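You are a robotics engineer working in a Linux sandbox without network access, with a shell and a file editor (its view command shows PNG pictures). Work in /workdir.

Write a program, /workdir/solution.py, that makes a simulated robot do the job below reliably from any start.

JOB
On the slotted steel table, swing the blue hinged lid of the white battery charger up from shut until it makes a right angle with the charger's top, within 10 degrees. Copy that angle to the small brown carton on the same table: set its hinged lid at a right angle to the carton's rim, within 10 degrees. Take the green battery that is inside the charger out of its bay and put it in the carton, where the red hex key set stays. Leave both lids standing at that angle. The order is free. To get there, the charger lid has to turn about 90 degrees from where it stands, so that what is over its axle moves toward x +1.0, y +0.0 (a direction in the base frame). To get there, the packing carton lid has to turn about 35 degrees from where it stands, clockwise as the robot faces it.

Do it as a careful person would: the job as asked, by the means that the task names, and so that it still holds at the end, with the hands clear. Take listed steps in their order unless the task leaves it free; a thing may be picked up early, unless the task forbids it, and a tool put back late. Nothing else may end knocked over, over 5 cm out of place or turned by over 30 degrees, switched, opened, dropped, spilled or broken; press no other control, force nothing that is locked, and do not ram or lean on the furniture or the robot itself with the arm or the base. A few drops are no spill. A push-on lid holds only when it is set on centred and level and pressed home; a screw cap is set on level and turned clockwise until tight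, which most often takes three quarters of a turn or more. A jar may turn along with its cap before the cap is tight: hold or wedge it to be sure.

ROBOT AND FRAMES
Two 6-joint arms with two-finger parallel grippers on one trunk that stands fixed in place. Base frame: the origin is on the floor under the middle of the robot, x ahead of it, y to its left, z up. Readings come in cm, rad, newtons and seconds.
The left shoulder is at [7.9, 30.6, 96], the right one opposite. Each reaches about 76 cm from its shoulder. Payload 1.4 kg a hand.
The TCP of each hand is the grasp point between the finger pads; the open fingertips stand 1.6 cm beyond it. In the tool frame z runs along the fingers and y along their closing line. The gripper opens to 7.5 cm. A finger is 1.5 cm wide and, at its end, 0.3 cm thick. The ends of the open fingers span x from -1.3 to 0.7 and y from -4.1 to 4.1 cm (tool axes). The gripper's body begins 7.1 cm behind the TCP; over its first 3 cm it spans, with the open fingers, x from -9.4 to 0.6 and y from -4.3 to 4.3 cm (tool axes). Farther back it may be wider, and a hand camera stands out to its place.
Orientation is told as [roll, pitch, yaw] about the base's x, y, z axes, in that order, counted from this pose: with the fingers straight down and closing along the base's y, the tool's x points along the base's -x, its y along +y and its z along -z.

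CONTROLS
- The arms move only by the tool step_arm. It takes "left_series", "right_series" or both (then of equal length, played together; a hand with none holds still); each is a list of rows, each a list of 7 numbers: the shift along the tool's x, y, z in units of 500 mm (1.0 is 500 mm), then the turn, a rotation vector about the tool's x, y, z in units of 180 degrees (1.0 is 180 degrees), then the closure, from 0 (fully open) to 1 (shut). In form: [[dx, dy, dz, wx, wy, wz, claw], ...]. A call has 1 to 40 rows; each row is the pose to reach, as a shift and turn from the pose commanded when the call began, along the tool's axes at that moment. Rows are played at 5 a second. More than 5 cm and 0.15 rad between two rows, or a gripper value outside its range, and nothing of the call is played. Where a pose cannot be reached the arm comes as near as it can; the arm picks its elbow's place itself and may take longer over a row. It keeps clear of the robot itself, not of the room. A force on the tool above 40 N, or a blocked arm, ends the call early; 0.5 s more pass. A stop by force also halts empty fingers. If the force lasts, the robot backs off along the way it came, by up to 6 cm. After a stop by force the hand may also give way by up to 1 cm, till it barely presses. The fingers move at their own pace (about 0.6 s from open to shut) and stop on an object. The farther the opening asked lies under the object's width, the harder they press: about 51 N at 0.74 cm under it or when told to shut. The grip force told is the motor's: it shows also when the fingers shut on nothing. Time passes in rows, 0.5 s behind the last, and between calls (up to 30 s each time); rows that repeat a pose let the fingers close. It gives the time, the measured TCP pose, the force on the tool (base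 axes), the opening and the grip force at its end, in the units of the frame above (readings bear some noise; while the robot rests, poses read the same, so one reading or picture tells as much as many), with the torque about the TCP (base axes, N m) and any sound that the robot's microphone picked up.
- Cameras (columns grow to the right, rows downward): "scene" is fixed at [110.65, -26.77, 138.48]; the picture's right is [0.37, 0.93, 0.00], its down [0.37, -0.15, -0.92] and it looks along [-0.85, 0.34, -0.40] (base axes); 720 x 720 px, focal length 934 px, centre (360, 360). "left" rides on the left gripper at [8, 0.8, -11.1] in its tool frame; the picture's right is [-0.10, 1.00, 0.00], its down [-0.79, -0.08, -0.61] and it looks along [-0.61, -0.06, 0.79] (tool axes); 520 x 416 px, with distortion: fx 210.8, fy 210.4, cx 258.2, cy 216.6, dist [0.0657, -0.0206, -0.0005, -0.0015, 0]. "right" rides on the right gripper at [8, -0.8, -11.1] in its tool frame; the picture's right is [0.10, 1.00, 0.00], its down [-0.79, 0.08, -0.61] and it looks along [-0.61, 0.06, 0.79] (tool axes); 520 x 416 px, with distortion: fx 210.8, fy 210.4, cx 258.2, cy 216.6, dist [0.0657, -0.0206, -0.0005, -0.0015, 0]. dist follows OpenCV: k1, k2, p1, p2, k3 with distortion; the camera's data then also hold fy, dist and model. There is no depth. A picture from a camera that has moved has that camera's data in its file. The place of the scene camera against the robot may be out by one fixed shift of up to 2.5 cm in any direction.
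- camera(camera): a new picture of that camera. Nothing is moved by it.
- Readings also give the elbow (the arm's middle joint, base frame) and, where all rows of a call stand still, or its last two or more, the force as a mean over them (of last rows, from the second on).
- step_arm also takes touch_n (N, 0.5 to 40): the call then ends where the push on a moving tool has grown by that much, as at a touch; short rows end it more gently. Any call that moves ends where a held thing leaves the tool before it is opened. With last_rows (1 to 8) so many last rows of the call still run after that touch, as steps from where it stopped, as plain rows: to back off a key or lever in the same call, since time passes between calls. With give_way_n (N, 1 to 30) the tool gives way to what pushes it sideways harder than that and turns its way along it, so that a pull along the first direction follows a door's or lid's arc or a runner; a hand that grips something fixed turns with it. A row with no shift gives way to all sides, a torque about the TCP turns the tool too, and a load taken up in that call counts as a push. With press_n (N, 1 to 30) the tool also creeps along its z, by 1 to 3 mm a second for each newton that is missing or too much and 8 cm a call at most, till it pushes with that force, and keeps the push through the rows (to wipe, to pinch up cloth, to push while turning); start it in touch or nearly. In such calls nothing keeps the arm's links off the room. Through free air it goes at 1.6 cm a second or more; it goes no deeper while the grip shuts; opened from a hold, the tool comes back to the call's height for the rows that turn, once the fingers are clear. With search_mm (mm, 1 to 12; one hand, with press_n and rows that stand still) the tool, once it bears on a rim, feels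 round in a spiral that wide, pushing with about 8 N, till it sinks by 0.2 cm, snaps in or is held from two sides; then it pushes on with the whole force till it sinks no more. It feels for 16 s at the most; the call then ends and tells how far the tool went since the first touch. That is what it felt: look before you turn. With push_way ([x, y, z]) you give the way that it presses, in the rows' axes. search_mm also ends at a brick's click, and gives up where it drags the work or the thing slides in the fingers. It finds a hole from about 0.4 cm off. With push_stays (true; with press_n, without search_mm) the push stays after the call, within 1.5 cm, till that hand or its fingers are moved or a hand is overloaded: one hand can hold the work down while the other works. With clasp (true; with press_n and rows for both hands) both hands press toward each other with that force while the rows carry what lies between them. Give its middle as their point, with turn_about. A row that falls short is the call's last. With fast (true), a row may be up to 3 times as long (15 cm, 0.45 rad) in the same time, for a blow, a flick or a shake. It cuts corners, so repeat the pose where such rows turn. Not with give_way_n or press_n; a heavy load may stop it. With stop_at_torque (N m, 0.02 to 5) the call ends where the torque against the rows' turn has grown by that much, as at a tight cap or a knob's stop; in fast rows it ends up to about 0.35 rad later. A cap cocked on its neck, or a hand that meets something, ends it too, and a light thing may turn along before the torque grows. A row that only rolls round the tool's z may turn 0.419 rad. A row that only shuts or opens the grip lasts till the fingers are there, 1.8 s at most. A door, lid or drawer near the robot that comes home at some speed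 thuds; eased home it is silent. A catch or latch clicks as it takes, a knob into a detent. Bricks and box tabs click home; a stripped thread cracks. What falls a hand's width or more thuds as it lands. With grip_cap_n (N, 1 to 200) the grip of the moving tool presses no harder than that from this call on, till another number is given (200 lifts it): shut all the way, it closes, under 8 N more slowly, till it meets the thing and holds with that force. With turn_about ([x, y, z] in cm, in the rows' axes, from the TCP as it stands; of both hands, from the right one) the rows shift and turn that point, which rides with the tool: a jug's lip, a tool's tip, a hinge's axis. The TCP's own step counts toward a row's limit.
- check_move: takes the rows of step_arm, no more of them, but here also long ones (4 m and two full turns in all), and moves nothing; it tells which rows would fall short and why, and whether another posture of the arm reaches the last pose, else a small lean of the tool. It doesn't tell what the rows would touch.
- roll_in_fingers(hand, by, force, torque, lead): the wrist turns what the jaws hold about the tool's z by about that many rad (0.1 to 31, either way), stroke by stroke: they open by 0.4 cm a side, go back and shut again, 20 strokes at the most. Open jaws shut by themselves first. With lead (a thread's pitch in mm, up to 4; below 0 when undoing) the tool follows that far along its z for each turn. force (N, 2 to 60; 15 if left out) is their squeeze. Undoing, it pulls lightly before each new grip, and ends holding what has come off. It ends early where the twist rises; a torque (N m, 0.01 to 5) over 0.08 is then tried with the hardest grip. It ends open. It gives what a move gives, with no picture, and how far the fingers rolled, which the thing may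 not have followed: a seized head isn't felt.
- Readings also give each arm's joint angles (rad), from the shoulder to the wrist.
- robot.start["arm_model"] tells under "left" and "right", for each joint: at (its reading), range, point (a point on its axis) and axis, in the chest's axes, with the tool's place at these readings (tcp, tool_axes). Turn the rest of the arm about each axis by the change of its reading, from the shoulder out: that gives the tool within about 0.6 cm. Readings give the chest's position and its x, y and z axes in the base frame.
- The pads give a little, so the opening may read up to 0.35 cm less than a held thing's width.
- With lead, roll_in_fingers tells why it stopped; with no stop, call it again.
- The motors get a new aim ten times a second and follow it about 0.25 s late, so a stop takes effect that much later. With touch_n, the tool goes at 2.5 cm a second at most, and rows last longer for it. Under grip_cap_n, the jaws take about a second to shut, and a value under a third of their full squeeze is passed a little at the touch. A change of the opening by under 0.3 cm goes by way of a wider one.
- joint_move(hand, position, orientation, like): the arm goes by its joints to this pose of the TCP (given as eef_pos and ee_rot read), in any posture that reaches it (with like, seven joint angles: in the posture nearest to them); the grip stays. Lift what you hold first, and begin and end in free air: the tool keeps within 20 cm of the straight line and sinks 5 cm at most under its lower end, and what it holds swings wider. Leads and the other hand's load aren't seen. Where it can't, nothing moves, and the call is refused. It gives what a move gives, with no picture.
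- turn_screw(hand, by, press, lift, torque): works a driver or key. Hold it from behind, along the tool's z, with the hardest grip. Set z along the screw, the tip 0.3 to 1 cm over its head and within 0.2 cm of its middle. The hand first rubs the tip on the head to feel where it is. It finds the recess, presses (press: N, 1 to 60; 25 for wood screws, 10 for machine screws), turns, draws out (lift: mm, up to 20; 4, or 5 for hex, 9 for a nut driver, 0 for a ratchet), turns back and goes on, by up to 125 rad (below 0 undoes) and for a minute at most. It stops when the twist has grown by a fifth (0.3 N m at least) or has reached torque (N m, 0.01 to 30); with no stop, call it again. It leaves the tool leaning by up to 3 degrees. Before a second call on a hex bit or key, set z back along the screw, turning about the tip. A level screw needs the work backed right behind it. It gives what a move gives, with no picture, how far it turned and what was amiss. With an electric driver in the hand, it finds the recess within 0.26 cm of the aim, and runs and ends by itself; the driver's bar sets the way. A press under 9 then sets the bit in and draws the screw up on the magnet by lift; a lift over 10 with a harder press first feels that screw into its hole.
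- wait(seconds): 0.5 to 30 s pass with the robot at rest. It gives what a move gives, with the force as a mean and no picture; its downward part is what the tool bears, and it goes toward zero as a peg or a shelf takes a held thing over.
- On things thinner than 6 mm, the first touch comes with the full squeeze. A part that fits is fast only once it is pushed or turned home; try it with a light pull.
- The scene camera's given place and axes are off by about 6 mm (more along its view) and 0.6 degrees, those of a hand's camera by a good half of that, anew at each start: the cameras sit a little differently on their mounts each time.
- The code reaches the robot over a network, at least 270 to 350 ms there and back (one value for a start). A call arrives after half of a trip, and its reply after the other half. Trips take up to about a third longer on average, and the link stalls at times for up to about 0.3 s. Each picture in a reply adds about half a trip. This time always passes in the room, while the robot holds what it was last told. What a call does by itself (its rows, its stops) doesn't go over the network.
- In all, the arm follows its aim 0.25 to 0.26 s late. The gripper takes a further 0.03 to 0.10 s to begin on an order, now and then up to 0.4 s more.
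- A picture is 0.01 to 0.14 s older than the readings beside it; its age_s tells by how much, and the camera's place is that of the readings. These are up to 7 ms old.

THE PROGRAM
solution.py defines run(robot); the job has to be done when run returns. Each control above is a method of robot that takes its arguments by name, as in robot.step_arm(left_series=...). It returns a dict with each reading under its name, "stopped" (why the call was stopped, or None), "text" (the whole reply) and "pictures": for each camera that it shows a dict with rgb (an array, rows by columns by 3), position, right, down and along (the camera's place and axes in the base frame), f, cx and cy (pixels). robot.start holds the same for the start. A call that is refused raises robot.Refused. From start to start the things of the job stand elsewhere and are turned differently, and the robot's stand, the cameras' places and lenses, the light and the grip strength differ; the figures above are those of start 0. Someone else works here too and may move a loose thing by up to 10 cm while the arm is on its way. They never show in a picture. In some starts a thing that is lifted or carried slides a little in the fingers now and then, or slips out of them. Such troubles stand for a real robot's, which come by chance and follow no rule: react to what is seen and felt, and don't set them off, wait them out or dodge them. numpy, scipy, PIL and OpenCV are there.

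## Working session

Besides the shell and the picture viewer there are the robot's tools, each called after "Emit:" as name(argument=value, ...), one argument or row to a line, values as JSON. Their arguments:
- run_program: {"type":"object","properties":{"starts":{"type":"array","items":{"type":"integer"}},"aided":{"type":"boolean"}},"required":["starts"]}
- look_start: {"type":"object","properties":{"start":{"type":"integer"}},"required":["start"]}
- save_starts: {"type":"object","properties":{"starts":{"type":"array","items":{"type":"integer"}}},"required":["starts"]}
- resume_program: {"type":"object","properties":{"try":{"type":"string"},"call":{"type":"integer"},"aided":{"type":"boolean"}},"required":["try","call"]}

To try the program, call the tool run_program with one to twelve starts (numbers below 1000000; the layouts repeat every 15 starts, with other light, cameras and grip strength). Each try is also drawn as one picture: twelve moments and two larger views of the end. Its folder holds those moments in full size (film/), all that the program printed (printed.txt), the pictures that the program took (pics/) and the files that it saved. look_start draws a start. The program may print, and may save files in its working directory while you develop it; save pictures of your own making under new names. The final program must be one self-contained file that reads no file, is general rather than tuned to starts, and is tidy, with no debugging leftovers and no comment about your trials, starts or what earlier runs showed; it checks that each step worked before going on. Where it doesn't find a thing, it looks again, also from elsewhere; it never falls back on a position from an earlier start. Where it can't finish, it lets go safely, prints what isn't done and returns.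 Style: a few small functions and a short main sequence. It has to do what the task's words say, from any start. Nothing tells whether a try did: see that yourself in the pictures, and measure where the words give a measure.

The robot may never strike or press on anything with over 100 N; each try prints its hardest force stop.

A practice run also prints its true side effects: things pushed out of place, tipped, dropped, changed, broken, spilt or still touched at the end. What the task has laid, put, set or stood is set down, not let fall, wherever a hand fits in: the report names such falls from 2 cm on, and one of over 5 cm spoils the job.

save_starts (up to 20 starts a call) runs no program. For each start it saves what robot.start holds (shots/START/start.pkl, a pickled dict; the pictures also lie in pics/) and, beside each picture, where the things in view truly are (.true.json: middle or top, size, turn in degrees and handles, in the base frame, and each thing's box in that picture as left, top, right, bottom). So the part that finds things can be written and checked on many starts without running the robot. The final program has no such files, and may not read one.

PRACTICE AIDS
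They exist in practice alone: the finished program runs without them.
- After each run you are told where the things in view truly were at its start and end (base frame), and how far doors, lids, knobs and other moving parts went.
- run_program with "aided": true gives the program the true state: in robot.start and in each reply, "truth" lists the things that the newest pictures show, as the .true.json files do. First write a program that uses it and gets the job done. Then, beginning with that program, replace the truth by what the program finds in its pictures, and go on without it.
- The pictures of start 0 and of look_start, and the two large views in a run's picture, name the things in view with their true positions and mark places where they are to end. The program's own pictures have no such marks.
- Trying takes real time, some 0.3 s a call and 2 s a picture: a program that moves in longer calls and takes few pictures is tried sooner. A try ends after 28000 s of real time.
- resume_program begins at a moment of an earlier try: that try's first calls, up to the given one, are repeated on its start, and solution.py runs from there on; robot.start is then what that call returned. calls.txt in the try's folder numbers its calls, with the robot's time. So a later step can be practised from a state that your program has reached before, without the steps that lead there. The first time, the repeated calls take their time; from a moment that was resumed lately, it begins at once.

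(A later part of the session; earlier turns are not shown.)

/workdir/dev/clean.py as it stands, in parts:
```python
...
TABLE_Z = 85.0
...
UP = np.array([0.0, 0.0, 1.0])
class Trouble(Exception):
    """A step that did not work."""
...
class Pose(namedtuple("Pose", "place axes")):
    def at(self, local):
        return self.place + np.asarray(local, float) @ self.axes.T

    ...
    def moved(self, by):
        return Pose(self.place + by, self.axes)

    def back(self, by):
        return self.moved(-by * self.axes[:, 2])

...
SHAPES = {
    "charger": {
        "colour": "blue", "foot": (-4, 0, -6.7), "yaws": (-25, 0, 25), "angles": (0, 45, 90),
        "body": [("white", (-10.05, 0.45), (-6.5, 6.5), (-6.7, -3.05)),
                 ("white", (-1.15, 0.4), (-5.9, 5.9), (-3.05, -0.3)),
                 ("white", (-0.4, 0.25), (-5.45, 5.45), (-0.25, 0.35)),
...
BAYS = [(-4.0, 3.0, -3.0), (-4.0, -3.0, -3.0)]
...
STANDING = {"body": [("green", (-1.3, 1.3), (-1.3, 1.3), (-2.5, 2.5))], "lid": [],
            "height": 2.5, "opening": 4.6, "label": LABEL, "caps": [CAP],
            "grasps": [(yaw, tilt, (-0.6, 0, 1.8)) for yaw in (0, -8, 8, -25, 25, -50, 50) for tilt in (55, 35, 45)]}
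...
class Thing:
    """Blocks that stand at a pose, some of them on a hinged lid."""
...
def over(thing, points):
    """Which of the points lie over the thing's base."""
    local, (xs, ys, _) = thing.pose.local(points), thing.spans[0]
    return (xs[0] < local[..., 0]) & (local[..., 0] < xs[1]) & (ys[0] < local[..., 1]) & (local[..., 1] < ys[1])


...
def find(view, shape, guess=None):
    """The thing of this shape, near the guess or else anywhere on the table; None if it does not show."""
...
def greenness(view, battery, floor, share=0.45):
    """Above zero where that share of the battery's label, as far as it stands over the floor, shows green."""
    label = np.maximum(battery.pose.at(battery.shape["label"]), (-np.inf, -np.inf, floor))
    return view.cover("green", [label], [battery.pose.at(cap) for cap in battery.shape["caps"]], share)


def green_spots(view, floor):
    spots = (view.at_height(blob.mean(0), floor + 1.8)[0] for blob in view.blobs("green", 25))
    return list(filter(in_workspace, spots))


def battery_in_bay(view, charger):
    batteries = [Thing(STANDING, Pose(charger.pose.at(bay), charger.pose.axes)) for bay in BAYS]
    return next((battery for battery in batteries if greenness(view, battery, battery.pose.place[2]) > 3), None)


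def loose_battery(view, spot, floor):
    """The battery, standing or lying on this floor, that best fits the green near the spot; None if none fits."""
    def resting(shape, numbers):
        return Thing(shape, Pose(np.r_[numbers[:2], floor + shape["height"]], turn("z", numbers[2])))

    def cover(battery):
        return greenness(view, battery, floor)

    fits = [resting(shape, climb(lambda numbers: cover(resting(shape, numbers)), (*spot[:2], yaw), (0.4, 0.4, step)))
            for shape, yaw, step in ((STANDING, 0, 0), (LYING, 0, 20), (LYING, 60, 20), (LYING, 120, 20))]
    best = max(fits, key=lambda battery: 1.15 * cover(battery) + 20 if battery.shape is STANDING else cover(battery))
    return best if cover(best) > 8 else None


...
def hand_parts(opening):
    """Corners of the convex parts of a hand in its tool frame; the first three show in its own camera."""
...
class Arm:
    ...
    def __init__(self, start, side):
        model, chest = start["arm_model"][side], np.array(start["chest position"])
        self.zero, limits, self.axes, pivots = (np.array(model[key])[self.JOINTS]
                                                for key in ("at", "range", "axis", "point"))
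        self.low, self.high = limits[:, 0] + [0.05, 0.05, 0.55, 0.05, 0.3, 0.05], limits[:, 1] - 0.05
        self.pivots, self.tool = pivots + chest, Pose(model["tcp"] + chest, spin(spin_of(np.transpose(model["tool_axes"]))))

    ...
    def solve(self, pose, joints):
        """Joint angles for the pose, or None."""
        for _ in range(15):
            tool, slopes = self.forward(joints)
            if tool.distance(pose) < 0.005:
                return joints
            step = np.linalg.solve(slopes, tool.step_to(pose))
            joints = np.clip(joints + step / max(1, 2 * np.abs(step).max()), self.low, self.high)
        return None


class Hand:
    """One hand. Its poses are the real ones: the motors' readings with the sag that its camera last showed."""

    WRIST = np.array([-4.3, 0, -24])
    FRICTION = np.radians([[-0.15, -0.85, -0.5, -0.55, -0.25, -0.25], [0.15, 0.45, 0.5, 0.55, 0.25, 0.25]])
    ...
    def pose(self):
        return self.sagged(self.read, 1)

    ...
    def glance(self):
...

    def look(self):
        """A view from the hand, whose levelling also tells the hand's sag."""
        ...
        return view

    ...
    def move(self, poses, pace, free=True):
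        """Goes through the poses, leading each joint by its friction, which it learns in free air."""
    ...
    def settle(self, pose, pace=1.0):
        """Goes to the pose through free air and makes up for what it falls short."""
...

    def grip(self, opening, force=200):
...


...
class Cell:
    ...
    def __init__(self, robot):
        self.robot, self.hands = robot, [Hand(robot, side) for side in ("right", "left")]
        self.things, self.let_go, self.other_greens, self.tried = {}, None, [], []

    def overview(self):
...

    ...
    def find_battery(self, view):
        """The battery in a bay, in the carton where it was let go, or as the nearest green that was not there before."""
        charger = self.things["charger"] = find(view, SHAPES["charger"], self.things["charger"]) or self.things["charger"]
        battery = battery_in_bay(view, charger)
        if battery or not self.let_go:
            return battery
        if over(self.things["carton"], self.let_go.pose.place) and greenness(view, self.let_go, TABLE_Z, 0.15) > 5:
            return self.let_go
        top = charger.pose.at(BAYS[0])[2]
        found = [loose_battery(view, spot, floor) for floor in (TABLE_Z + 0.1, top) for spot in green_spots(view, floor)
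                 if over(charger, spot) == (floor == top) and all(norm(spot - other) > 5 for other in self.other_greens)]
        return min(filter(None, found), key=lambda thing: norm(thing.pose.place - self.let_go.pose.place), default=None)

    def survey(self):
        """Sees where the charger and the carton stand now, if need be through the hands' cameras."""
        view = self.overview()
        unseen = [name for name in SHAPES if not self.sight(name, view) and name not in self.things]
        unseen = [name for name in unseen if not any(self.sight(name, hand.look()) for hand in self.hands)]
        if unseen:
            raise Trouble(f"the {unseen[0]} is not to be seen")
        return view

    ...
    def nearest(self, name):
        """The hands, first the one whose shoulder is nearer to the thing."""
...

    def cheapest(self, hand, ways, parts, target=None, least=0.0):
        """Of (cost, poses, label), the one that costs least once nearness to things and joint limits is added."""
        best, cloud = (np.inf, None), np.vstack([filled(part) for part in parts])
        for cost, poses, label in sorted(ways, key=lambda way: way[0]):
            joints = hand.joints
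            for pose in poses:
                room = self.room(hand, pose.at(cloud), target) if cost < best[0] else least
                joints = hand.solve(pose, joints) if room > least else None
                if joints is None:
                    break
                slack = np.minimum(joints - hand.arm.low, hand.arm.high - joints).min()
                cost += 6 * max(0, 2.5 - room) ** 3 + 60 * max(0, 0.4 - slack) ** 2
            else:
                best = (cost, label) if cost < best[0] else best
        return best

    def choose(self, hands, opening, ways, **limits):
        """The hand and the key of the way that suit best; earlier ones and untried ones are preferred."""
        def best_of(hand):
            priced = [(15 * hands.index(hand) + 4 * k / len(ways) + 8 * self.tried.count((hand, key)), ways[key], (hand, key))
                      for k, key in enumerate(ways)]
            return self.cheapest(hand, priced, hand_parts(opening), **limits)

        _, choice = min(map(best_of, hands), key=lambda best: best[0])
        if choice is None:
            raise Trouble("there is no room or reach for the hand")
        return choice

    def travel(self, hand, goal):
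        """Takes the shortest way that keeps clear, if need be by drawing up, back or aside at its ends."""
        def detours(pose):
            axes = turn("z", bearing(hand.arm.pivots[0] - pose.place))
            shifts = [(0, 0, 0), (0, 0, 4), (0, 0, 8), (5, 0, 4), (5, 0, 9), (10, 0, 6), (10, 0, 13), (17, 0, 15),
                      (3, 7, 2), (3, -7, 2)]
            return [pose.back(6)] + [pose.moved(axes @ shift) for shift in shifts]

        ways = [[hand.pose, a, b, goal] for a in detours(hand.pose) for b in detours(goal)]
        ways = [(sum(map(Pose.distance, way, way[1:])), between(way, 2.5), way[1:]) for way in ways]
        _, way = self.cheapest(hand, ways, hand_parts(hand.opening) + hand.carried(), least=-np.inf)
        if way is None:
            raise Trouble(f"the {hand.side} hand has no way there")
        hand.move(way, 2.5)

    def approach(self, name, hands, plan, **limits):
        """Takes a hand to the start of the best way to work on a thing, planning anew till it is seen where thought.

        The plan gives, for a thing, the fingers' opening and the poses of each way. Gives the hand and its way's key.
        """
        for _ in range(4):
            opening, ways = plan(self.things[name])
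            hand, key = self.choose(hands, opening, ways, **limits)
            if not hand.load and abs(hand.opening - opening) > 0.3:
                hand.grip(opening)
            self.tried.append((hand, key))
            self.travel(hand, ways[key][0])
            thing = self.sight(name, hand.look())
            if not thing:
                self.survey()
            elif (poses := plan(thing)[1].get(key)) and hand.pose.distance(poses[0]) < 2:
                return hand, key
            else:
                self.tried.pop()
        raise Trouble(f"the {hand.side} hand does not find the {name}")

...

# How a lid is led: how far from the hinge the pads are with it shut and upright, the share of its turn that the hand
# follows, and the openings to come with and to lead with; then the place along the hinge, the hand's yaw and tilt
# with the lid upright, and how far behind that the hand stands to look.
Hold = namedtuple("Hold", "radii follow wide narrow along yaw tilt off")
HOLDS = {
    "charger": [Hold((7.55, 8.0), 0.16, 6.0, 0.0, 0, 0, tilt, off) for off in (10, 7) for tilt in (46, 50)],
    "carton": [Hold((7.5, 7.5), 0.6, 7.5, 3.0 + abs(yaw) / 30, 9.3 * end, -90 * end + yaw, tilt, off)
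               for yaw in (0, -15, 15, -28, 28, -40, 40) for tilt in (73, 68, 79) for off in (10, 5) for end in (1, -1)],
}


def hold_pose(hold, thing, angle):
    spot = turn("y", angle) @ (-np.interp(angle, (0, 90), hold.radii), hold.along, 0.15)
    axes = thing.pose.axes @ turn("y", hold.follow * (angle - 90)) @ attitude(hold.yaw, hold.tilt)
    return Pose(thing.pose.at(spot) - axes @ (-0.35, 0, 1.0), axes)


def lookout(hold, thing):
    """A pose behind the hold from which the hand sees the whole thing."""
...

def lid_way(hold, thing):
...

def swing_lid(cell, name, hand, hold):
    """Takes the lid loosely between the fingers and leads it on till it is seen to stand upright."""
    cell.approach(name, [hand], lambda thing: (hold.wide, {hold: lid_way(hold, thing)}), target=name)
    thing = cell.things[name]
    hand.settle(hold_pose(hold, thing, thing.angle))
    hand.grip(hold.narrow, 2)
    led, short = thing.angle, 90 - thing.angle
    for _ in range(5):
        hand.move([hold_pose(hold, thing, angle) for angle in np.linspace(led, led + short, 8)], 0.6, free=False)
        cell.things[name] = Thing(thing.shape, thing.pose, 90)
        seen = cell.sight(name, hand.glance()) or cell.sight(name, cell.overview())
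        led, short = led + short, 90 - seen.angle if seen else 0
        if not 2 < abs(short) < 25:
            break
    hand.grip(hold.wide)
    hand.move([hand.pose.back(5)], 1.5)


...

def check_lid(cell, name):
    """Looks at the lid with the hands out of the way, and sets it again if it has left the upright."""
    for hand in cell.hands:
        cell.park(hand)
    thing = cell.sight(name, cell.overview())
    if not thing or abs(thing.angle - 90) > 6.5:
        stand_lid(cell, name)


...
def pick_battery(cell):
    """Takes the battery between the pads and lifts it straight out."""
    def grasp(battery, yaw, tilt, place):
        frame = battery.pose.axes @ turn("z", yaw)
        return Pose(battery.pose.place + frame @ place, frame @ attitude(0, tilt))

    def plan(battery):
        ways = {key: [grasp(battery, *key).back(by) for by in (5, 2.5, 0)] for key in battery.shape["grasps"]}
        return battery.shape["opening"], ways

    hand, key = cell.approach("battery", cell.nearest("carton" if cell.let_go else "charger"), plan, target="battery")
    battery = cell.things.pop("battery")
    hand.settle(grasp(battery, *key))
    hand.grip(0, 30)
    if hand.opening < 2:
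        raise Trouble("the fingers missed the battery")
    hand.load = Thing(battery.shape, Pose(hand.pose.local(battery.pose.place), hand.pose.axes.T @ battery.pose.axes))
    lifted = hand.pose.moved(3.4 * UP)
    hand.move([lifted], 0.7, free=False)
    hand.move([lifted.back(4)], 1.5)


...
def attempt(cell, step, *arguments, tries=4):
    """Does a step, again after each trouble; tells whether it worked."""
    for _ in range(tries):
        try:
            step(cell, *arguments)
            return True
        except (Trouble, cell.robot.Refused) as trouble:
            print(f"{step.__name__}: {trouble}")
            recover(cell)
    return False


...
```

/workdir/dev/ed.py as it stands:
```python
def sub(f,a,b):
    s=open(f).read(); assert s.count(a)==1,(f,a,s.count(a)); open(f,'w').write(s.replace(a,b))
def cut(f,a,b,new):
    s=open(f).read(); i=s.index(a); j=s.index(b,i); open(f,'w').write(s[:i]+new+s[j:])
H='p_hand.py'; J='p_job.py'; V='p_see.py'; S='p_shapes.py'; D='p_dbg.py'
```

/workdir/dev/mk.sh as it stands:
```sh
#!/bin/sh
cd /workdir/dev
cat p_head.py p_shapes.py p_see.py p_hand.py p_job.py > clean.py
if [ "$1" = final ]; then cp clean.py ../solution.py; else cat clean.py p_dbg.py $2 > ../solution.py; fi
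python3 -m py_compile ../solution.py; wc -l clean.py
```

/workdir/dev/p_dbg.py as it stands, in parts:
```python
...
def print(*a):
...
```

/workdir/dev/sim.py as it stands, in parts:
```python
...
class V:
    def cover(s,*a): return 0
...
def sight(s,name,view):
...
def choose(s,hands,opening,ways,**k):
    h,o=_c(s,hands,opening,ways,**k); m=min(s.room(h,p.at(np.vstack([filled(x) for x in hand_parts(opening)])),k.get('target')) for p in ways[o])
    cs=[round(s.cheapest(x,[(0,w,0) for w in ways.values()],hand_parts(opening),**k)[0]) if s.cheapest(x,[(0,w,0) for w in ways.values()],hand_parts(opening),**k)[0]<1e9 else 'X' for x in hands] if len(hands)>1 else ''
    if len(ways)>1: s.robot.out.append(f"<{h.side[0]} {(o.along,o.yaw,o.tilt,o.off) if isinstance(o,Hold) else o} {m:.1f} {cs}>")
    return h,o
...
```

```bash
cd /workdir/dev; python3 - <<'E'
from ed import *
# arm limits
sub(H,'''limits[:, 0] + [0.05, 0.05, 0.55, 0.05, 0.3, 0.05], limits[:, 1] - 0.05
''','''limits[:, 0] + [0.05, 0.05, 0.25, 0.05, 0.2, 0.05], limits[:, 1] - 0.05
''')
sub(H,'''            joints = np.clip(joints + step / max(1, 2 * np.abs(step).max()), self.low, self.high)
        return None
''','''            joints = np.clip(joints + step / max(1, 2 * np.abs(step).max()), self.low, self.high)
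        return None

    def strain(self, joints):
        """A cost that rises toward the joints' limits, and soonest as the elbow stretches."""
        slack = np.minimum(joints - self.low, self.high - joints) * [1, 1, 0.57, 1, 0.8, 1]
        return 600 * max(0, 0.4 - slack.min()) ** 3
''')
sub(J,'''                slack = np.minimum(joints - hand.arm.low, hand.arm.high - joints).min()
                cost += 6 * max(0, 2.5 - room) ** 3 + 60 * max(0, 0.4 - slack) ** 2
''','''                cost += 6 * max(0, 2.5 - room) ** 3 + hand.arm.strain(joints)
''')
# failures
sub(J,'''        self.things, self.let_go, self.other_greens, self.tried = {}, None, [], []
''','''        self.things, self.let_go, self.other_greens = {}, None, []
        self.choice, self.failed = (None, None), []
''')
cut(J,'''        """The hand and the key of the way that suit best''','''    def travel(''','''        """The hand and the key of the way that suit best; earlier ones are preferred, and those that have not failed."""
        def best_of(hand):
            failed = [key for other, key in self.failed if other is hand]
            handicap = 15 * hands.index(hand) + 5 * len(failed)
            priced = [(handicap + 4 * k / len(ways) + 8 * failed.count(key), ways[key], (hand, key))
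                      for k, key in enumerate(ways)]
            return self.cheapest(hand, priced, hand_parts(opening), **limits)

        _, choice = min(map(best_of, hands), key=lambda best: best[0])
        if choice is None:
            raise Trouble("there is no room or reach for the hand")
        self.choice = choice
        return choice

''')
sub(J,'''            self.tried.append((hand, key))
            self.travel(hand, ways[key][0])
            thing = self.sight(name, hand.look())
            if not thing:
                self.survey()
''','''            self.travel(hand, ways[key][0])
            thing = self.sight(name, hand.look())
            if not thing:
                self.failed.append(self.choice)
                self.survey()
''')
sub(J,'''                return hand, key
            else:
                self.tried.pop()
''','''                return hand, key
''')
sub(J,'''    for _ in range(tries):
        try:''','''    cell.failed.clear()
    for _ in range(tries):
        try:''')
sub(J,'''            print(f"{step.__name__}: {trouble}")
''','''            print(f"{step.__name__}: {trouble}")
            cell.failed.append(cell.choice)
''')
# battery
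cut(J,'''        """The battery in a bay, in the carton where''','''    def survey(''','''        """The battery in a bay or, once it has been let go, as the green that fits best near there and is new."""
        charger = self.things["charger"] = find(view, SHAPES["charger"], self.things["charger"]) or self.things["charger"]
        found, deck = batteries_in_bays(view, charger), charger.pose.at(BAYS[0])[2]
        if self.let_go:
            if over(self.things["carton"], self.let_go.pose.place) and greenness(view, self.let_go, TABLE_Z, 0.15) > 5:
                return self.let_go
            spots = [(spot, floor) for floor in (TABLE_Z + 0.1, deck) for spot in green_spots(view, floor)
                     if over(charger, spot) == (floor == deck) and all(norm(spot - old) > 5 for old in self.other_greens)]
            found += [loose_battery(view, spot, floor) for spot, floor in spots]
        near = (self.let_go or charger).pose.place
        found = [(merit / (8 + norm(battery.pose.place - near)), battery) for merit, battery in found if merit > 3]
        return max(found, key=lambda fit: fit[0], default=(0, None))[1]

''')
cut(V,'def battery_in_bay','def loose_battery','''def batteries_in_bays(view, charger):
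    """For each bay, how well a battery in it fits the view, and that battery."""
    batteries = [Thing(STANDING, Pose(charger.pose.at(bay), charger.pose.axes)) for bay in BAYS]
    return [(greenness(view, battery, battery.pose.place[2]), battery) for battery in batteries]


''')
sub(V,'''    """The battery, standing or lying on this floor, that best fits the green near the spot; None if none fits."""''','''    """How well a battery that stands or lies on this floor can fit the green near the spot, and that battery."""''')
sub(V,'''    return best if cover(best) > 8 else None''','''    return cover(best) - 5, best''')
sub(J,'''    hand, key = cell.approach("battery", cell.nearest("carton" if cell.let_go else "charger"), plan, target="battery")
''','''    at_charger = over(cell.things["charger"], cell.things["battery"].pose.place)
    hand, key = cell.approach("battery", cell.nearest("charger" if at_charger else "carton"), plan, target="battery")
''')
sub(J,'''    if hand.opening < 2:
        raise Trouble("the fingers missed the battery")''','''    if hand.opening < 2.35:
        raise Trouble("the fingers have no good hold of the battery")''')
sub(J,'hand.pose.moved(3.4 * UP)','hand.pose.moved(3.9 * UP)')
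# lids
cut(J,'# How a lid is led','def hold_pose','''# How a lid is led: how far from the hinge the pads are with it shut and upright, the share of its turn that the hand
# follows, how far it may lag, and the openings to come with and to lead with; then the place along the hinge, the
# hand's yaw and tilt with the lid upright, and how far behind that the hand stands to look.
Hold = namedtuple("Hold", "radii follow play wide narrow along yaw tilt off")
HOLDS = {
    "charger": [Hold((8.15, 8.35), (60 - tilt) / 90, 9, 6.0, 0.0, 0, 0, tilt, off)
                for tilt in (46, 52, 58) for off in (10, 7)],
    "carton": [Hold((7.5, 7.5), 0.6, 25, 7.5, 3.0 + abs(yaw) / 30, 9.3 * end, -90 * end + yaw, tilt, off)
               for yaw in (0, -15, 15, -28, 28, -40, 40) for tilt in (73, 68, 79) for off in (10, 5) for end in (1, -1)],
}


''')
cut(J,'def swing_lid','def check_lid','''def lead_lid(cell, name, hand, hold):
    """Leads the lid on, leg by leg, till it is seen to stand upright or no longer follows the hand."""
    thing = cell.things[name]
    led = angle = thing.angle
    for _ in range(8):
        leg = np.clip(90 - angle, -24, 24)
        hand.move([hold_pose(hold, thing, led + leg * share) for share in (0.25, 0.5, 0.75, 1)], 0.6, free=False)
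        cell.things[name] = Thing(thing.shape, thing.pose, angle + leg)
        seen = cell.sight(name, hand.glance()) or cell.sight(name, cell.overview())
        led, angle = led + leg, seen.angle if seen else 90
        if abs(90 - angle) < 2 or abs(led - angle) > hold.play:
            return


def swing_lid(cell, name, hand, hold):
    """Takes the lid loosely between the fingers, leads it and lets go."""
    cell.approach(name, [hand], lambda thing: (hold.wide, {hold: lid_way(hold, thing)}), target=name)
    hand.settle(hold_pose(hold, cell.things[name], cell.things[name].angle))
    hand.grip(hold.narrow, 2.5)
    with suppress(Trouble):
        if hand.opening > 2.5:
            lead_lid(cell, name, hand, hold)
    hand.grip(hold.wide)
    hand.move([hand.pose.back(5)], 1.5)


def stand_lid(cell, name):
    """Swings the lid till it is seen to stand upright with the fingers off it, reaching deeper if it does not stir."""
    def plan(thing):
        return holds[0].wide, {hold: [lookout(hold, thing), *lid_way(hold, thing)] for hold in holds}

    cell.survey()
    hands, holds, angle = cell.nearest(name), HOLDS[name], np.inf
    for _ in range(5):
        hand, hold = cell.approach(name, hands, plan, target=name)
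        before, angle = angle, cell.things[name].angle
        if abs(angle - 90) < 4.5:
            return
        if abs(angle - before) < 15:
            hold = hold._replace(radii=tuple(np.subtract(hold.radii, 0.2)))
        swing_lid(cell, name, hand, hold)
        hands, holds = [hand], [hold]
    raise Trouble(f"the {name}'s lid does not stay upright")


''')
E
sed -i 's/(o.along,o.yaw,o.tilt,o.off)/(o.along,o.yaw,o.tilt,o.off)/' sim.py; ./mk.sh dev; python3 sim.py 0 0 2>&1 | cut -c1-330
```

```text
969 clean.py
0  r1.9 l2.0 <r (0, 0, 46, 10) 2.7 [0, 'X']> r8.2 r4.6 r4.1 <r (0, 55, (-0.6, 0, 1.8)) 0.4 [54, 'X']> r2.6 stow_battery: there is no room or reach for the hand <r (7, 0, (np.float64(-9.0), np.float64(14.0), np.float64(-6.7))) 3.0 > r3.1 r6.4 <l (0, 35, (-0.6, 0, 1.8)) 2.6 [0, 0]> l2.6 <l (0, 45, (np.float64(-7.0), np.float64(-7.
1  r3.1 l1.9 <r (0, 0, 46, 10) 2.7 [1, 'X']> r8.2 r4.6 r4.1 <r (0, 55, (-0.6, 0, 1.8)) 0.4 [54, 'X']> r2.6 <r (7, 30, (np.float64(-5.0), np.float64(-4.0), np.float64(-5.8))) 2.7 > r2.9 r5.5 <l (9.3, -62, 68, 5) 3.7 [1, 0]> l3.9 l3.5 l3.7 l2.1 minx 11 27s
2  r1.7 l2.4 <r (0, 0, 46, 10) 2.7 [0, 'X']> r8.2 r4.6 r4.1 <r (0, 55, (-0.6, 0, 1.8)) 0.4 [54, 'X']> r2.6 stow_battery: there is no room or reach for the hand <r (7, 0, (np.float64(-9.0), np.float64(17.0), np.float64(-6.7))) 3.0 > r3.1 r7.6 <l (0, 35, (-0.6, 0, 1.8)) 2.6 [0, 0]> l2.6 <l (0, 15, (np.float64(-7.0), np.float64(-7.
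3  r1.9 l1.8 <r (0, 0, 52, 10) 2.7 [0, 'X']> r8.2 r4.6 r3.8 <r (0, 55, (-0.6, 0, 1.8)) 0.4 [54, 'X']> r2.6 <r (7, 15, (np.float64(-7.0), np.float64(-2.0), np.float64(-5.8))) 1.3 > r1.8 r6.9 <l (9.3, -90, 68, 10) 5.3 [0, 0]> l7.7 l3.6 l4.1 l8.2 minx 15 24s
4  r1.8 l1.8 <r (0, 0, 52, 10) 2.7 [0, 'X']> r8.2 r4.6 r3.8 <r (0, 55, (-0.6, 0, 1.8)) 0.4 [54, 'X']> r2.6 <r (7, 15, (np.float64(-7.0), np.float64(-3.0), np.float64(-5.8))) 1.6 > r1.8 r5.5 <l (9.3, -90, 68, 10) 5.3 [0, 0]> l7.7 l3.6 l4.1 l8.2 minx 15 28s
5  r1.8 l1.9 <r (0, 0, 46, 10) 2.7 [0, 'X']> r8.2 r4.6 r4.1 <r (0, 55, (-0.6, 0, 1.8)) 0.4 [54, 'X']> r2.6 <r (7, 0, (np.float64(-5.0), np.float64(-4.0), np.float64(-5.8))) 2.7 > r2.7 r5.5 <l (9.3, -75, 73, 10) 5.5 ['X', 0]> l8.2 l3.7 l4.0 l8.1 minx 15 16s
6  r1.8 l1.9 <r (0, 0, 46, 10) 2.7 [0, 'X']> r8.2 r4.6 r4.1 <r (0, 55, (-0.6, 0, 1.8)) 0.4 [54, 'X']> r2.6 <r (7, 0, (np.float64(-5.0), np.float64(-4.0), np.float64(-5.8))) 2.4 > r2.0 r5.5 <l (9.3, -62, 73, 10) 6.0 [0, 'X']> l8.2 l3.7 l3.8 l8.1 minx 15 15s
7  r1.9 l2.0 <r (0, 0, 46, 10) 2.7 [0, 'X']> r8.2 r4.6 r4.1 <r (0, 55, (-0.6, 0, 1.8)) 0.4 [54, 'X']> r2.6 <r (7, 0, (np.float64(-5.0), np.float64(-5.0), np.float64(-5.8))) 2.5 > r2.4 r5.5 <l (9.3, -90, 68, 10) 5.3 [0, 'X']> l7.7 l3.6 l4.1 l8.2 minx 15 15s
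8  r1.8 l2.6 <r (0, 0, 46, 10) 2.7 [0, 'X']> r8.2 r4.6 r4.1 <r (0, 55, (-0.6, 0, 1.8)) 0.4 [54, 'X']> r2.6 stow_battery: there is no room or reach for the hand <r (7, 0, (np.float64(-9.0), np.float64(17.0), np.float64(-6.7))) 3.0 > r3.1 r7.2 <l (0, 45, (-0.6, 0, 1.8)) 2.7 [0, 0]> l2.6 <l (7, 15, (np.float64(-7.0), np.float64(-2.
9  r1.9 l1.9 <r (0, 0, 46, 10) 2.7 [0, 'X']> r8.2 r4.6 r4.1 <r (0, 55, (-0.6, 0, 1.8)) 0.4 [54, 'X']> r2.6 <r (13, 30, (np.float64(-7.0), np.float64(-3.0), np.float64(-5.8))) 2.1 > r3.0 r5.5 <r (9.3, -75, 73, 10) 5.5 [0, 0]> r8.2 r3.7 r4.0 r8.1 minx 15 23s
10  r1.6 l1.8 <r (0, 0, 52, 10) 2.7 [0, 'X']> r8.2 r4.6 r3.8 <r (0, 55, (-0.6, 0, 1.8)) 0.4 [54, 'X']> r2.6 <r (0, 15, (np.float64(-5.0), np.float64(-3.0), np.float64(-5.8))) 1.5 > r3.1 r6.8 <l (9.3, -90, 68, 10) 5.3 [0, 'X']> l7.7 l3.6 l4.1 l8.2 minx 15 30s
11  r1.9 l2.0 <r (0, 0, 46, 10) 2.7 [0, 'X']> r8.2 r4.6 r4.1 <r (0, 55, (-0.6, 0, 1.8)) 0.4 [54, 'X']> r2.6 <r (7, -15, (np.float64(-5.0), np.float64(-4.0), np.float64(-5.8))) 2.4 > r2.5 r5.5 <l (9.3, -62, 68, 10) 7.3 [0, 25]> l8.2 l3.5 l3.7 l8.1 minx 15 19s
12  r3.1 l-0.1 <r (0, 0, 46, 10) 2.7 [1, 'X']> r8.2 r4.6 r4.1 <r (0, 55, (-0.6, 0, 1.8)) 0.4 [54, 'X']> r2.6 <r (7, 15, (np.float64(-5.0), np.float64(-4.0), np.float64(-5.8))) 2.6 > r2.0 r5.5 <l (9.3, -50, 68, 10) 4.3 [1, 'X']> l4.3 l3.6 l3.6 l4.3 minx 11 21s
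13  r1.8 l1.9 <r (0, 0, 46, 10) 2.7 [0, 'X']> r8.2 r4.6 r4.1 <r (0, 55, (-0.6, 0, 1.8)) 0.4 [54, 'X']> r2.6 <r (7, 15, (np.float64(-5.0), np.float64(-4.0), np.float64(-5.8))) 2.3 > r1.9 r5.5 <l (9.3, -50, 68, 10) 6.1 [0, 'X']> l6.0 l3.6 l3.6 l6.0 minx 13 21s
14  r1.7 l2.4 <r (0, 0, 46, 10) 2.7 [0, 'X']> r8.2 r4.6 r4.1 <r (0, 55, (-0.6, 0, 1.8)) 0.4 [54, 'X']> r2.6 <r (7, 30, (np.float64(-7.0), np.float64(-4.0), np.float64(-5.8))) 2.3 > r2.0 r5.5 <l (9.3, -90, 68, 10) 5.3 [0, 'X']> l7.7 l3.6 l4.1 l8.2 minx 15 21s
```

```bash
cd /workdir/dev; python3 - <<'E'
from ed import *
sub(J,'abs(angle - before) < 15','abs(angle - before) < 5')
E
./mk.sh dev
```

```text
969 clean.py
```

Emit:
run_program(
  starts=[307,310,303,308,126],
  aided=true,
)

```text
start 307: the program ran to its end; ended at 192 s after 70 calls; force stops 0; side effects: none; picture: runs/022_start307/film.png
truly, at the start (base frame, cm): charger lid middle [56.0, -22.0, 91.2], turned to 0.1 degrees (shut 0.0, open 105.0); packing carton lid middle [58.6, 9.5, 97.6], turned to 125.0 degrees (shut 0.0, open 125.0); packing carton middle [50.2, 1.9, 88.0], turned -48.0 degrees; battery charger middle [55.2, -22.0, 88.2], turned -90.0 degrees; hex key set middle [47.9, 4.5, 86.7], turned -138.0 degrees; battery charger cord middle [67.9, -25.9, 86.5]; alkaline battery middle [69.3, 15.8, 87.9], turned -140.0 degrees; alkaline battery middle [69.3, 10.1, 87.9], turned -115.0 degrees; battery charger plug middle [77.9, -30.0, 87.1], turned -90.0 degrees; battery tray middle [74.5, 13.0, 85.8], turned -88.0 degrees; rechargeable battery middle [74.5, 9.9, 87.9], turned -65.0 degrees; alkaline battery middle [79.7, 15.4, 87.9], turned -40.0 degrees; zinc carbon battery middle [79.7, 9.7, 87.9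], turned -15.0 degrees
truly, at the end (base frame, cm): charger lid middle [59.4, -22.0, 95.8], turned to 90.8 degrees (shut 0.0, open 105.0); packing carton lid middle [55.4, 6.6, 98.9], turned to 90.7 degrees (shut 0.0, open 125.0); rechargeable battery middle [54.7, -0.6, 87.8], turned -70.0 degrees; packing carton middle [50.2, 1.9, 88.0], turned -48.0 degrees; second sprung charger contact middle [59.6, -25.0, 95.8], slid to -0.0 (shut 0.0, open 0.2); battery charger middle [55.1, -21.9, 88.2], turned -90.0 degrees; first sprung charger contact middle [59.6, -19.0, 95.8], slid to -0.0 (shut 0.0, open 0.2); hex key set middle [47.9, 4.5, 86.7], turned -138.0 degrees; battery charger cord middle [67.8, -25.9, 86.5]; alkaline battery middle [69.3, 15.8, 87.9], turned -140.0 degrees
truly, parts that move: charger lid turns from 0 (shut) to 105 (open) degrees: 0.1 at the start, 0.1 to 90.8 on the way, 90.8 at the end; packing carton lid turns from 0 (shut) to 125 (open) degrees: 125 at the start, 90.7 to 125 on the way, 90.7 at the end; first sprung charger contact slides from 0 (shut) to 2 (open) mm: -0 at the start, -0 to -0 on the way, -0 at the end; second sprung charger contact slides from 0 (shut) to 2 (open) mm: -0 at the start, -0 to -0 on the way, -0 at the end
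Done: standing the charger's lid upright
Done: standing the carton's lid upright
Done: putting the battery in the carton
Done: clearing the hands

start 310: the program ran to its end; ended at 351 s after 104 calls; force stops 0; side effects: none; picture: runs/022_start310/film.png
truly, at the start (base frame, cm): charger lid middle [61.0, -17.0, 91.2], turned to 0.1 degrees (shut 0.0, open 105.0); packing carton lid middle [58.3, 22.6, 97.6], turned to 125.0 degrees (shut 0.0, open 125.0); packing carton middle [53.7, 12.2, 88.0], turned -24.0 degrees; battery charger middle [60.2, -17.0, 88.2], turned -90.0 degrees; hex key set middle [50.5, 13.6, 86.7], turned -114.0 degrees; battery charger cord middle [72.9, -20.9, 86.5]; battery charger plug middle [82.9, -25.0, 87.1], turned -90.0 degrees; alkaline battery middle [74.3, 20.8, 87.9], turned -140.0 degrees
truly, at the end (base frame, cm): charger lid middle [64.4, -17.0, 95.8], turned to 90.6 degrees (shut 0.0, open 105.0); packing carton lid middle [56.6, 18.7, 98.9], turned to 91.5 degrees (shut 0.0, open 125.0); rechargeable battery middle [54.8, 11.8, 87.8], turned -67.0 degrees; packing carton middle [53.7, 12.2, 88.0], turned -24.0 degrees; hex key set middle [50.5, 13.6, 86.7], turned -114.0 degrees; second sprung charger contact middle [64.6, -20.0, 95.8], slid to -0.0 (shut 0.0, open 0.2); battery charger middle [60.2, -16.9, 88.2], turned -90.0 degrees; first sprung charger contact middle [64.6, -14.0, 95.8], slid to -0.0 (shut 0.0, open 0.2); battery charger cord middle [72.8, -21.0, 86.5]
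truly, parts that move: charger lid turns from 0 (shut) to 105 (open) degrees: 0.1 at the start, 0.1 to 90.6 on the way, 90.6 at the end; packing carton lid turns from 0 (shut) to 125 (open) degrees: 125 at the start, 91.5 to 125 on the way, 91.5 at the end; second sprung charger contact slides from 0 (shut) to 2 (open) mm: -0 at the start, -0 to -0 on the way, -0 at the end; first sprung charger contact slides from 0 (shut) to 2 (open) mm: -0 at the start, -0 to -0 on the way, -0 at the end
stow_battery: there is no room or reach for the hand
Done: standing the charger's lid upright
Done: standing the carton's lid upright
Done: putting the battery in the carton
Done: clearing the hands

start 303: the program ran to its end; ended at 231 s after 79 calls; force stops 0; side effects: none; picture: runs/022_start303/film.png
truly, at the start (base frame, cm): charger lid middle [61.0, -17.0, 91.2], turned to 0.1 degrees (shut 0.0, open 105.0); packing carton lid middle [59.2, 14.7, 97.6], turned to 125.0 degrees (shut 0.0, open 125.0); packing carton middle [57.0, 3.5, 88.0], turned -11.0 degrees; battery charger middle [60.2, -17.0, 88.2], turned -90.0 degrees; hex key set middle [53.6, 4.2, 86.7], turned -101.0 degrees; battery charger cord middle [72.9, -20.9, 86.5]; alkaline battery middle [74.3, 20.8, 87.9], turned -140.0 degrees; alkaline battery middle [74.3, 15.1, 87.9], turned -115.0 degrees; battery tray middle [79.5, 18.0, 85.8], turned -88.0 degrees; rechargeable battery middle [79.5, 14.9, 87.9], turned -65.0 degrees; battery charger plug middle [82.9, -25.0, 87.1], turned -90.0 degrees
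truly, at the end (base frame, cm): charger lid middle [64.5, -17.0, 95.8], turned to 91.1 degrees (shut 0.0, open 105.0); packing carton lid middle [58.4, 10.2, 98.9], turned to 89.4 degrees (shut 0.0, open 125.0); rechargeable battery middle [59.7, 2.6, 87.8], turned -47.0 degrees; packing carton middle [57.0, 3.5, 88.0], turned -11.0 degrees; second sprung charger contact middle [64.7, -20.0, 95.8], slid to -0.0 (shut 0.0, open 0.2); battery charger middle [60.2, -17.0, 88.2], turned -90.0 degrees; first sprung charger contact middle [64.7, -14.0, 95.8], slid to -0.0 (shut 0.0, open 0.2); hex key set middle [53.6, 4.2, 86.7], turned -101.0 degrees
truly, parts that move: charger lid turns from 0 (shut) to 105 (open) degrees: 0.1 at the start, 0.1 to 91.1 on the way, 91.1 at the end; packing carton lid turns from 0 (shut) to 125 (open) degrees: 125 at the start, 89.4 to 125 on the way, 89.4 at the end; first sprung charger contact slides from 0 (shut) to 2 (open) mm: -0 at the start, -0 to -0 on the way, -0 at the end; second sprung charger contact slides from 0 (shut) to 2 (open) mm: -0 at the start, -0 to -0 on the way, -0 at the end
Done: standing the charger's lid upright
Done: standing the carton's lid upright
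Done: putting the battery in the carton
Done: clearing the hands

start 308: the program ran to its end; ended at 529 s after 162 calls; force stops 0; side effects: none; picture: runs/022_start308/film.png
truly, at the start (base frame, cm): charger lid middle [61.0, -22.0, 91.2], turned to 0.1 degrees (shut 0.0, open 105.0); packing carton lid middle [55.4, 21.5, 97.6], turned to 125.0 degrees (shut 0.0, open 125.0); packing carton middle [55.8, 10.1, 88.0], turned 2.0 degrees; battery charger middle [60.2, -22.0, 88.2], turned -90.0 degrees; hex key set middle [52.3, 10.0, 86.7], turned -88.0 degrees; battery charger cord middle [72.9, -25.9, 86.5]; alkaline battery middle [74.3, 15.8, 87.9], turned -140.0 degrees; alkaline battery middle [74.3, 10.1, 87.9], turned -115.0 degrees; battery charger plug middle [82.9, -30.0, 87.1], turned -90.0 degrees; battery tray middle [79.5, 13.0, 85.8], turned -88.0 degrees; rechargeable battery middle [79.5, 9.9, 87.9], turned -65.0 degrees
truly, at the end (base frame, cm): charger lid middle [64.3, -22.0, 95.8], turned to 90.1 degrees (shut 0.0, open 105.0); packing carton lid middle [55.5, 17.5, 98.9], turned to 92.7 degrees (shut 0.0, open 125.0); rechargeable battery middle [57.2, 14.4, 86.6], turned 1.0 degrees; packing carton middle [55.8, 10.2, 88.0], turned 2.0 degrees; second sprung charger contact middle [64.6, -25.0, 95.8], slid to -0.0 (shut 0.0, open 0.2); battery charger middle [60.1, -22.0, 88.2], turned -90.0 degrees; hex key set middle [52.2, 10.0, 86.7], turned -87.0 degrees; first sprung charger contact middle [64.6, -19.0, 95.8], slid to -0.0 (shut 0.0, open 0.2)
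truly, parts that move: charger lid turns from 0 (shut) to 105 (open) degrees: 0.1 at the start, 0 to 90.1 on the way, 90.1 at the end; packing carton lid turns from 0 (shut) to 125 (open) degrees: 125 at the start, 92.7 to 125 on the way, 92.7 at the end; second sprung charger contact slides from 0 (shut) to 2 (open) mm: -0 at the start, -0 to -0 on the way, -0 at the end; first sprung charger contact slides from 0 (shut) to 2 (open) mm: -0 at the start, -0 to -0 on the way, -0 at the end
stow_battery: there is no room or reach for the hand
stow_battery: the battery is not in the carton
stow_battery: the left hand stopped short (stopped in row 9 (left hand): the held thing left the tool; the commanded pose is now the measured one)
stow_battery: the left hand does not find the battery
stow_battery: the left hand cannot reach there
stow_battery: the left hand stopped short (stopped in row 7 (left hand): the held thing left the tool; the commanded pose is now the measured one)
stow_battery: there is no room or reach for the hand
Done: standing the charger's lid upright
Done: standing the carton's lid upright
Not done: putting the battery in the carton
Done: clearing the hands

start 126: the program ran to its end; ended at 224 s after 84 calls; force stops 0; side effects: none; picture: runs/022_start126/film.png
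truly, at the start (base frame, cm): charger lid middle [56.0, -22.0, 91.2], turned to 0.1 degrees (shut 0.0, open 105.0); packing carton lid middle [58.7, 9.9, 97.6], turned to 125.0 degrees (shut 0.0, open 125.0); packing carton middle [48.3, 5.3, 88.0], turned -66.0 degrees; battery charger middle [55.2, -22.0, 88.2], turned -90.0 degrees; hex key set middle [46.9, 8.5, 86.7], turned -156.0 degrees; battery charger cord middle [67.9, -25.9, 86.5]; alkaline battery middle [69.3, 15.8, 87.9], turned -140.0 degrees; alkaline battery middle [69.3, 10.1, 87.9], turned -115.0 degrees; battery charger plug middle [77.9, -30.0, 87.1], turned -90.0 degrees; battery tray middle [74.5, 13.0, 85.8], turned -88.0 degrees; rechargeable battery middle [74.5, 9.9, 87.9], turned -65.0 degrees; alkaline battery middle [79.7, 15.4, 87.9], turned -40.0 degrees; zinc carbon battery middle [79.7, 9.7, 87.9], turned -15.0 degrees
truly, at the end (base frame, cm): charger lid middle [59.3, -22.0, 95.8], turned to 89.0 degrees (shut 0.0, open 105.0); packing carton lid middle [54.9, 8.2, 98.9], turned to 92.0 degrees (shut 0.0, open 125.0); rechargeable battery middle [51.6, 1.9, 87.8], turned -68.0 degrees; packing carton middle [48.3, 5.3, 88.0], turned -66.0 degrees; second sprung charger contact middle [59.5, -25.0, 95.7], slid to -0.0 (shut 0.0, open 0.2); battery charger middle [55.2, -22.0, 88.2], turned -90.0 degrees; first sprung charger contact middle [59.5, -19.0, 95.7], slid to -0.0 (shut 0.0, open 0.2); hex key set middle [46.9, 8.5, 86.7], turned -156.0 degrees; battery charger cord middle [67.8, -26.0, 86.5]
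truly, parts that move: charger lid turns from 0 (shut) to 105 (open) degrees: 0.1 at the start, 0.1 to 89 on the way, 89 at the end; packing carton lid turns from 0 (shut) to 125 (open) degrees: 125 at the start, 92 to 125 on the way, 92 at the end; second sprung charger contact slides from 0 (shut) to 2 (open) mm: -0 at the start, -0 to -0 on the way, -0 at the end; first sprung charger contact slides from 0 (shut) to 2 (open) mm: -0 at the start, -0 to -0 on the way, -0 at the end
Done: standing the charger's lid upright
Done: standing the carton's lid upright
Done: putting the battery in the carton
Done: clearing the hands
```

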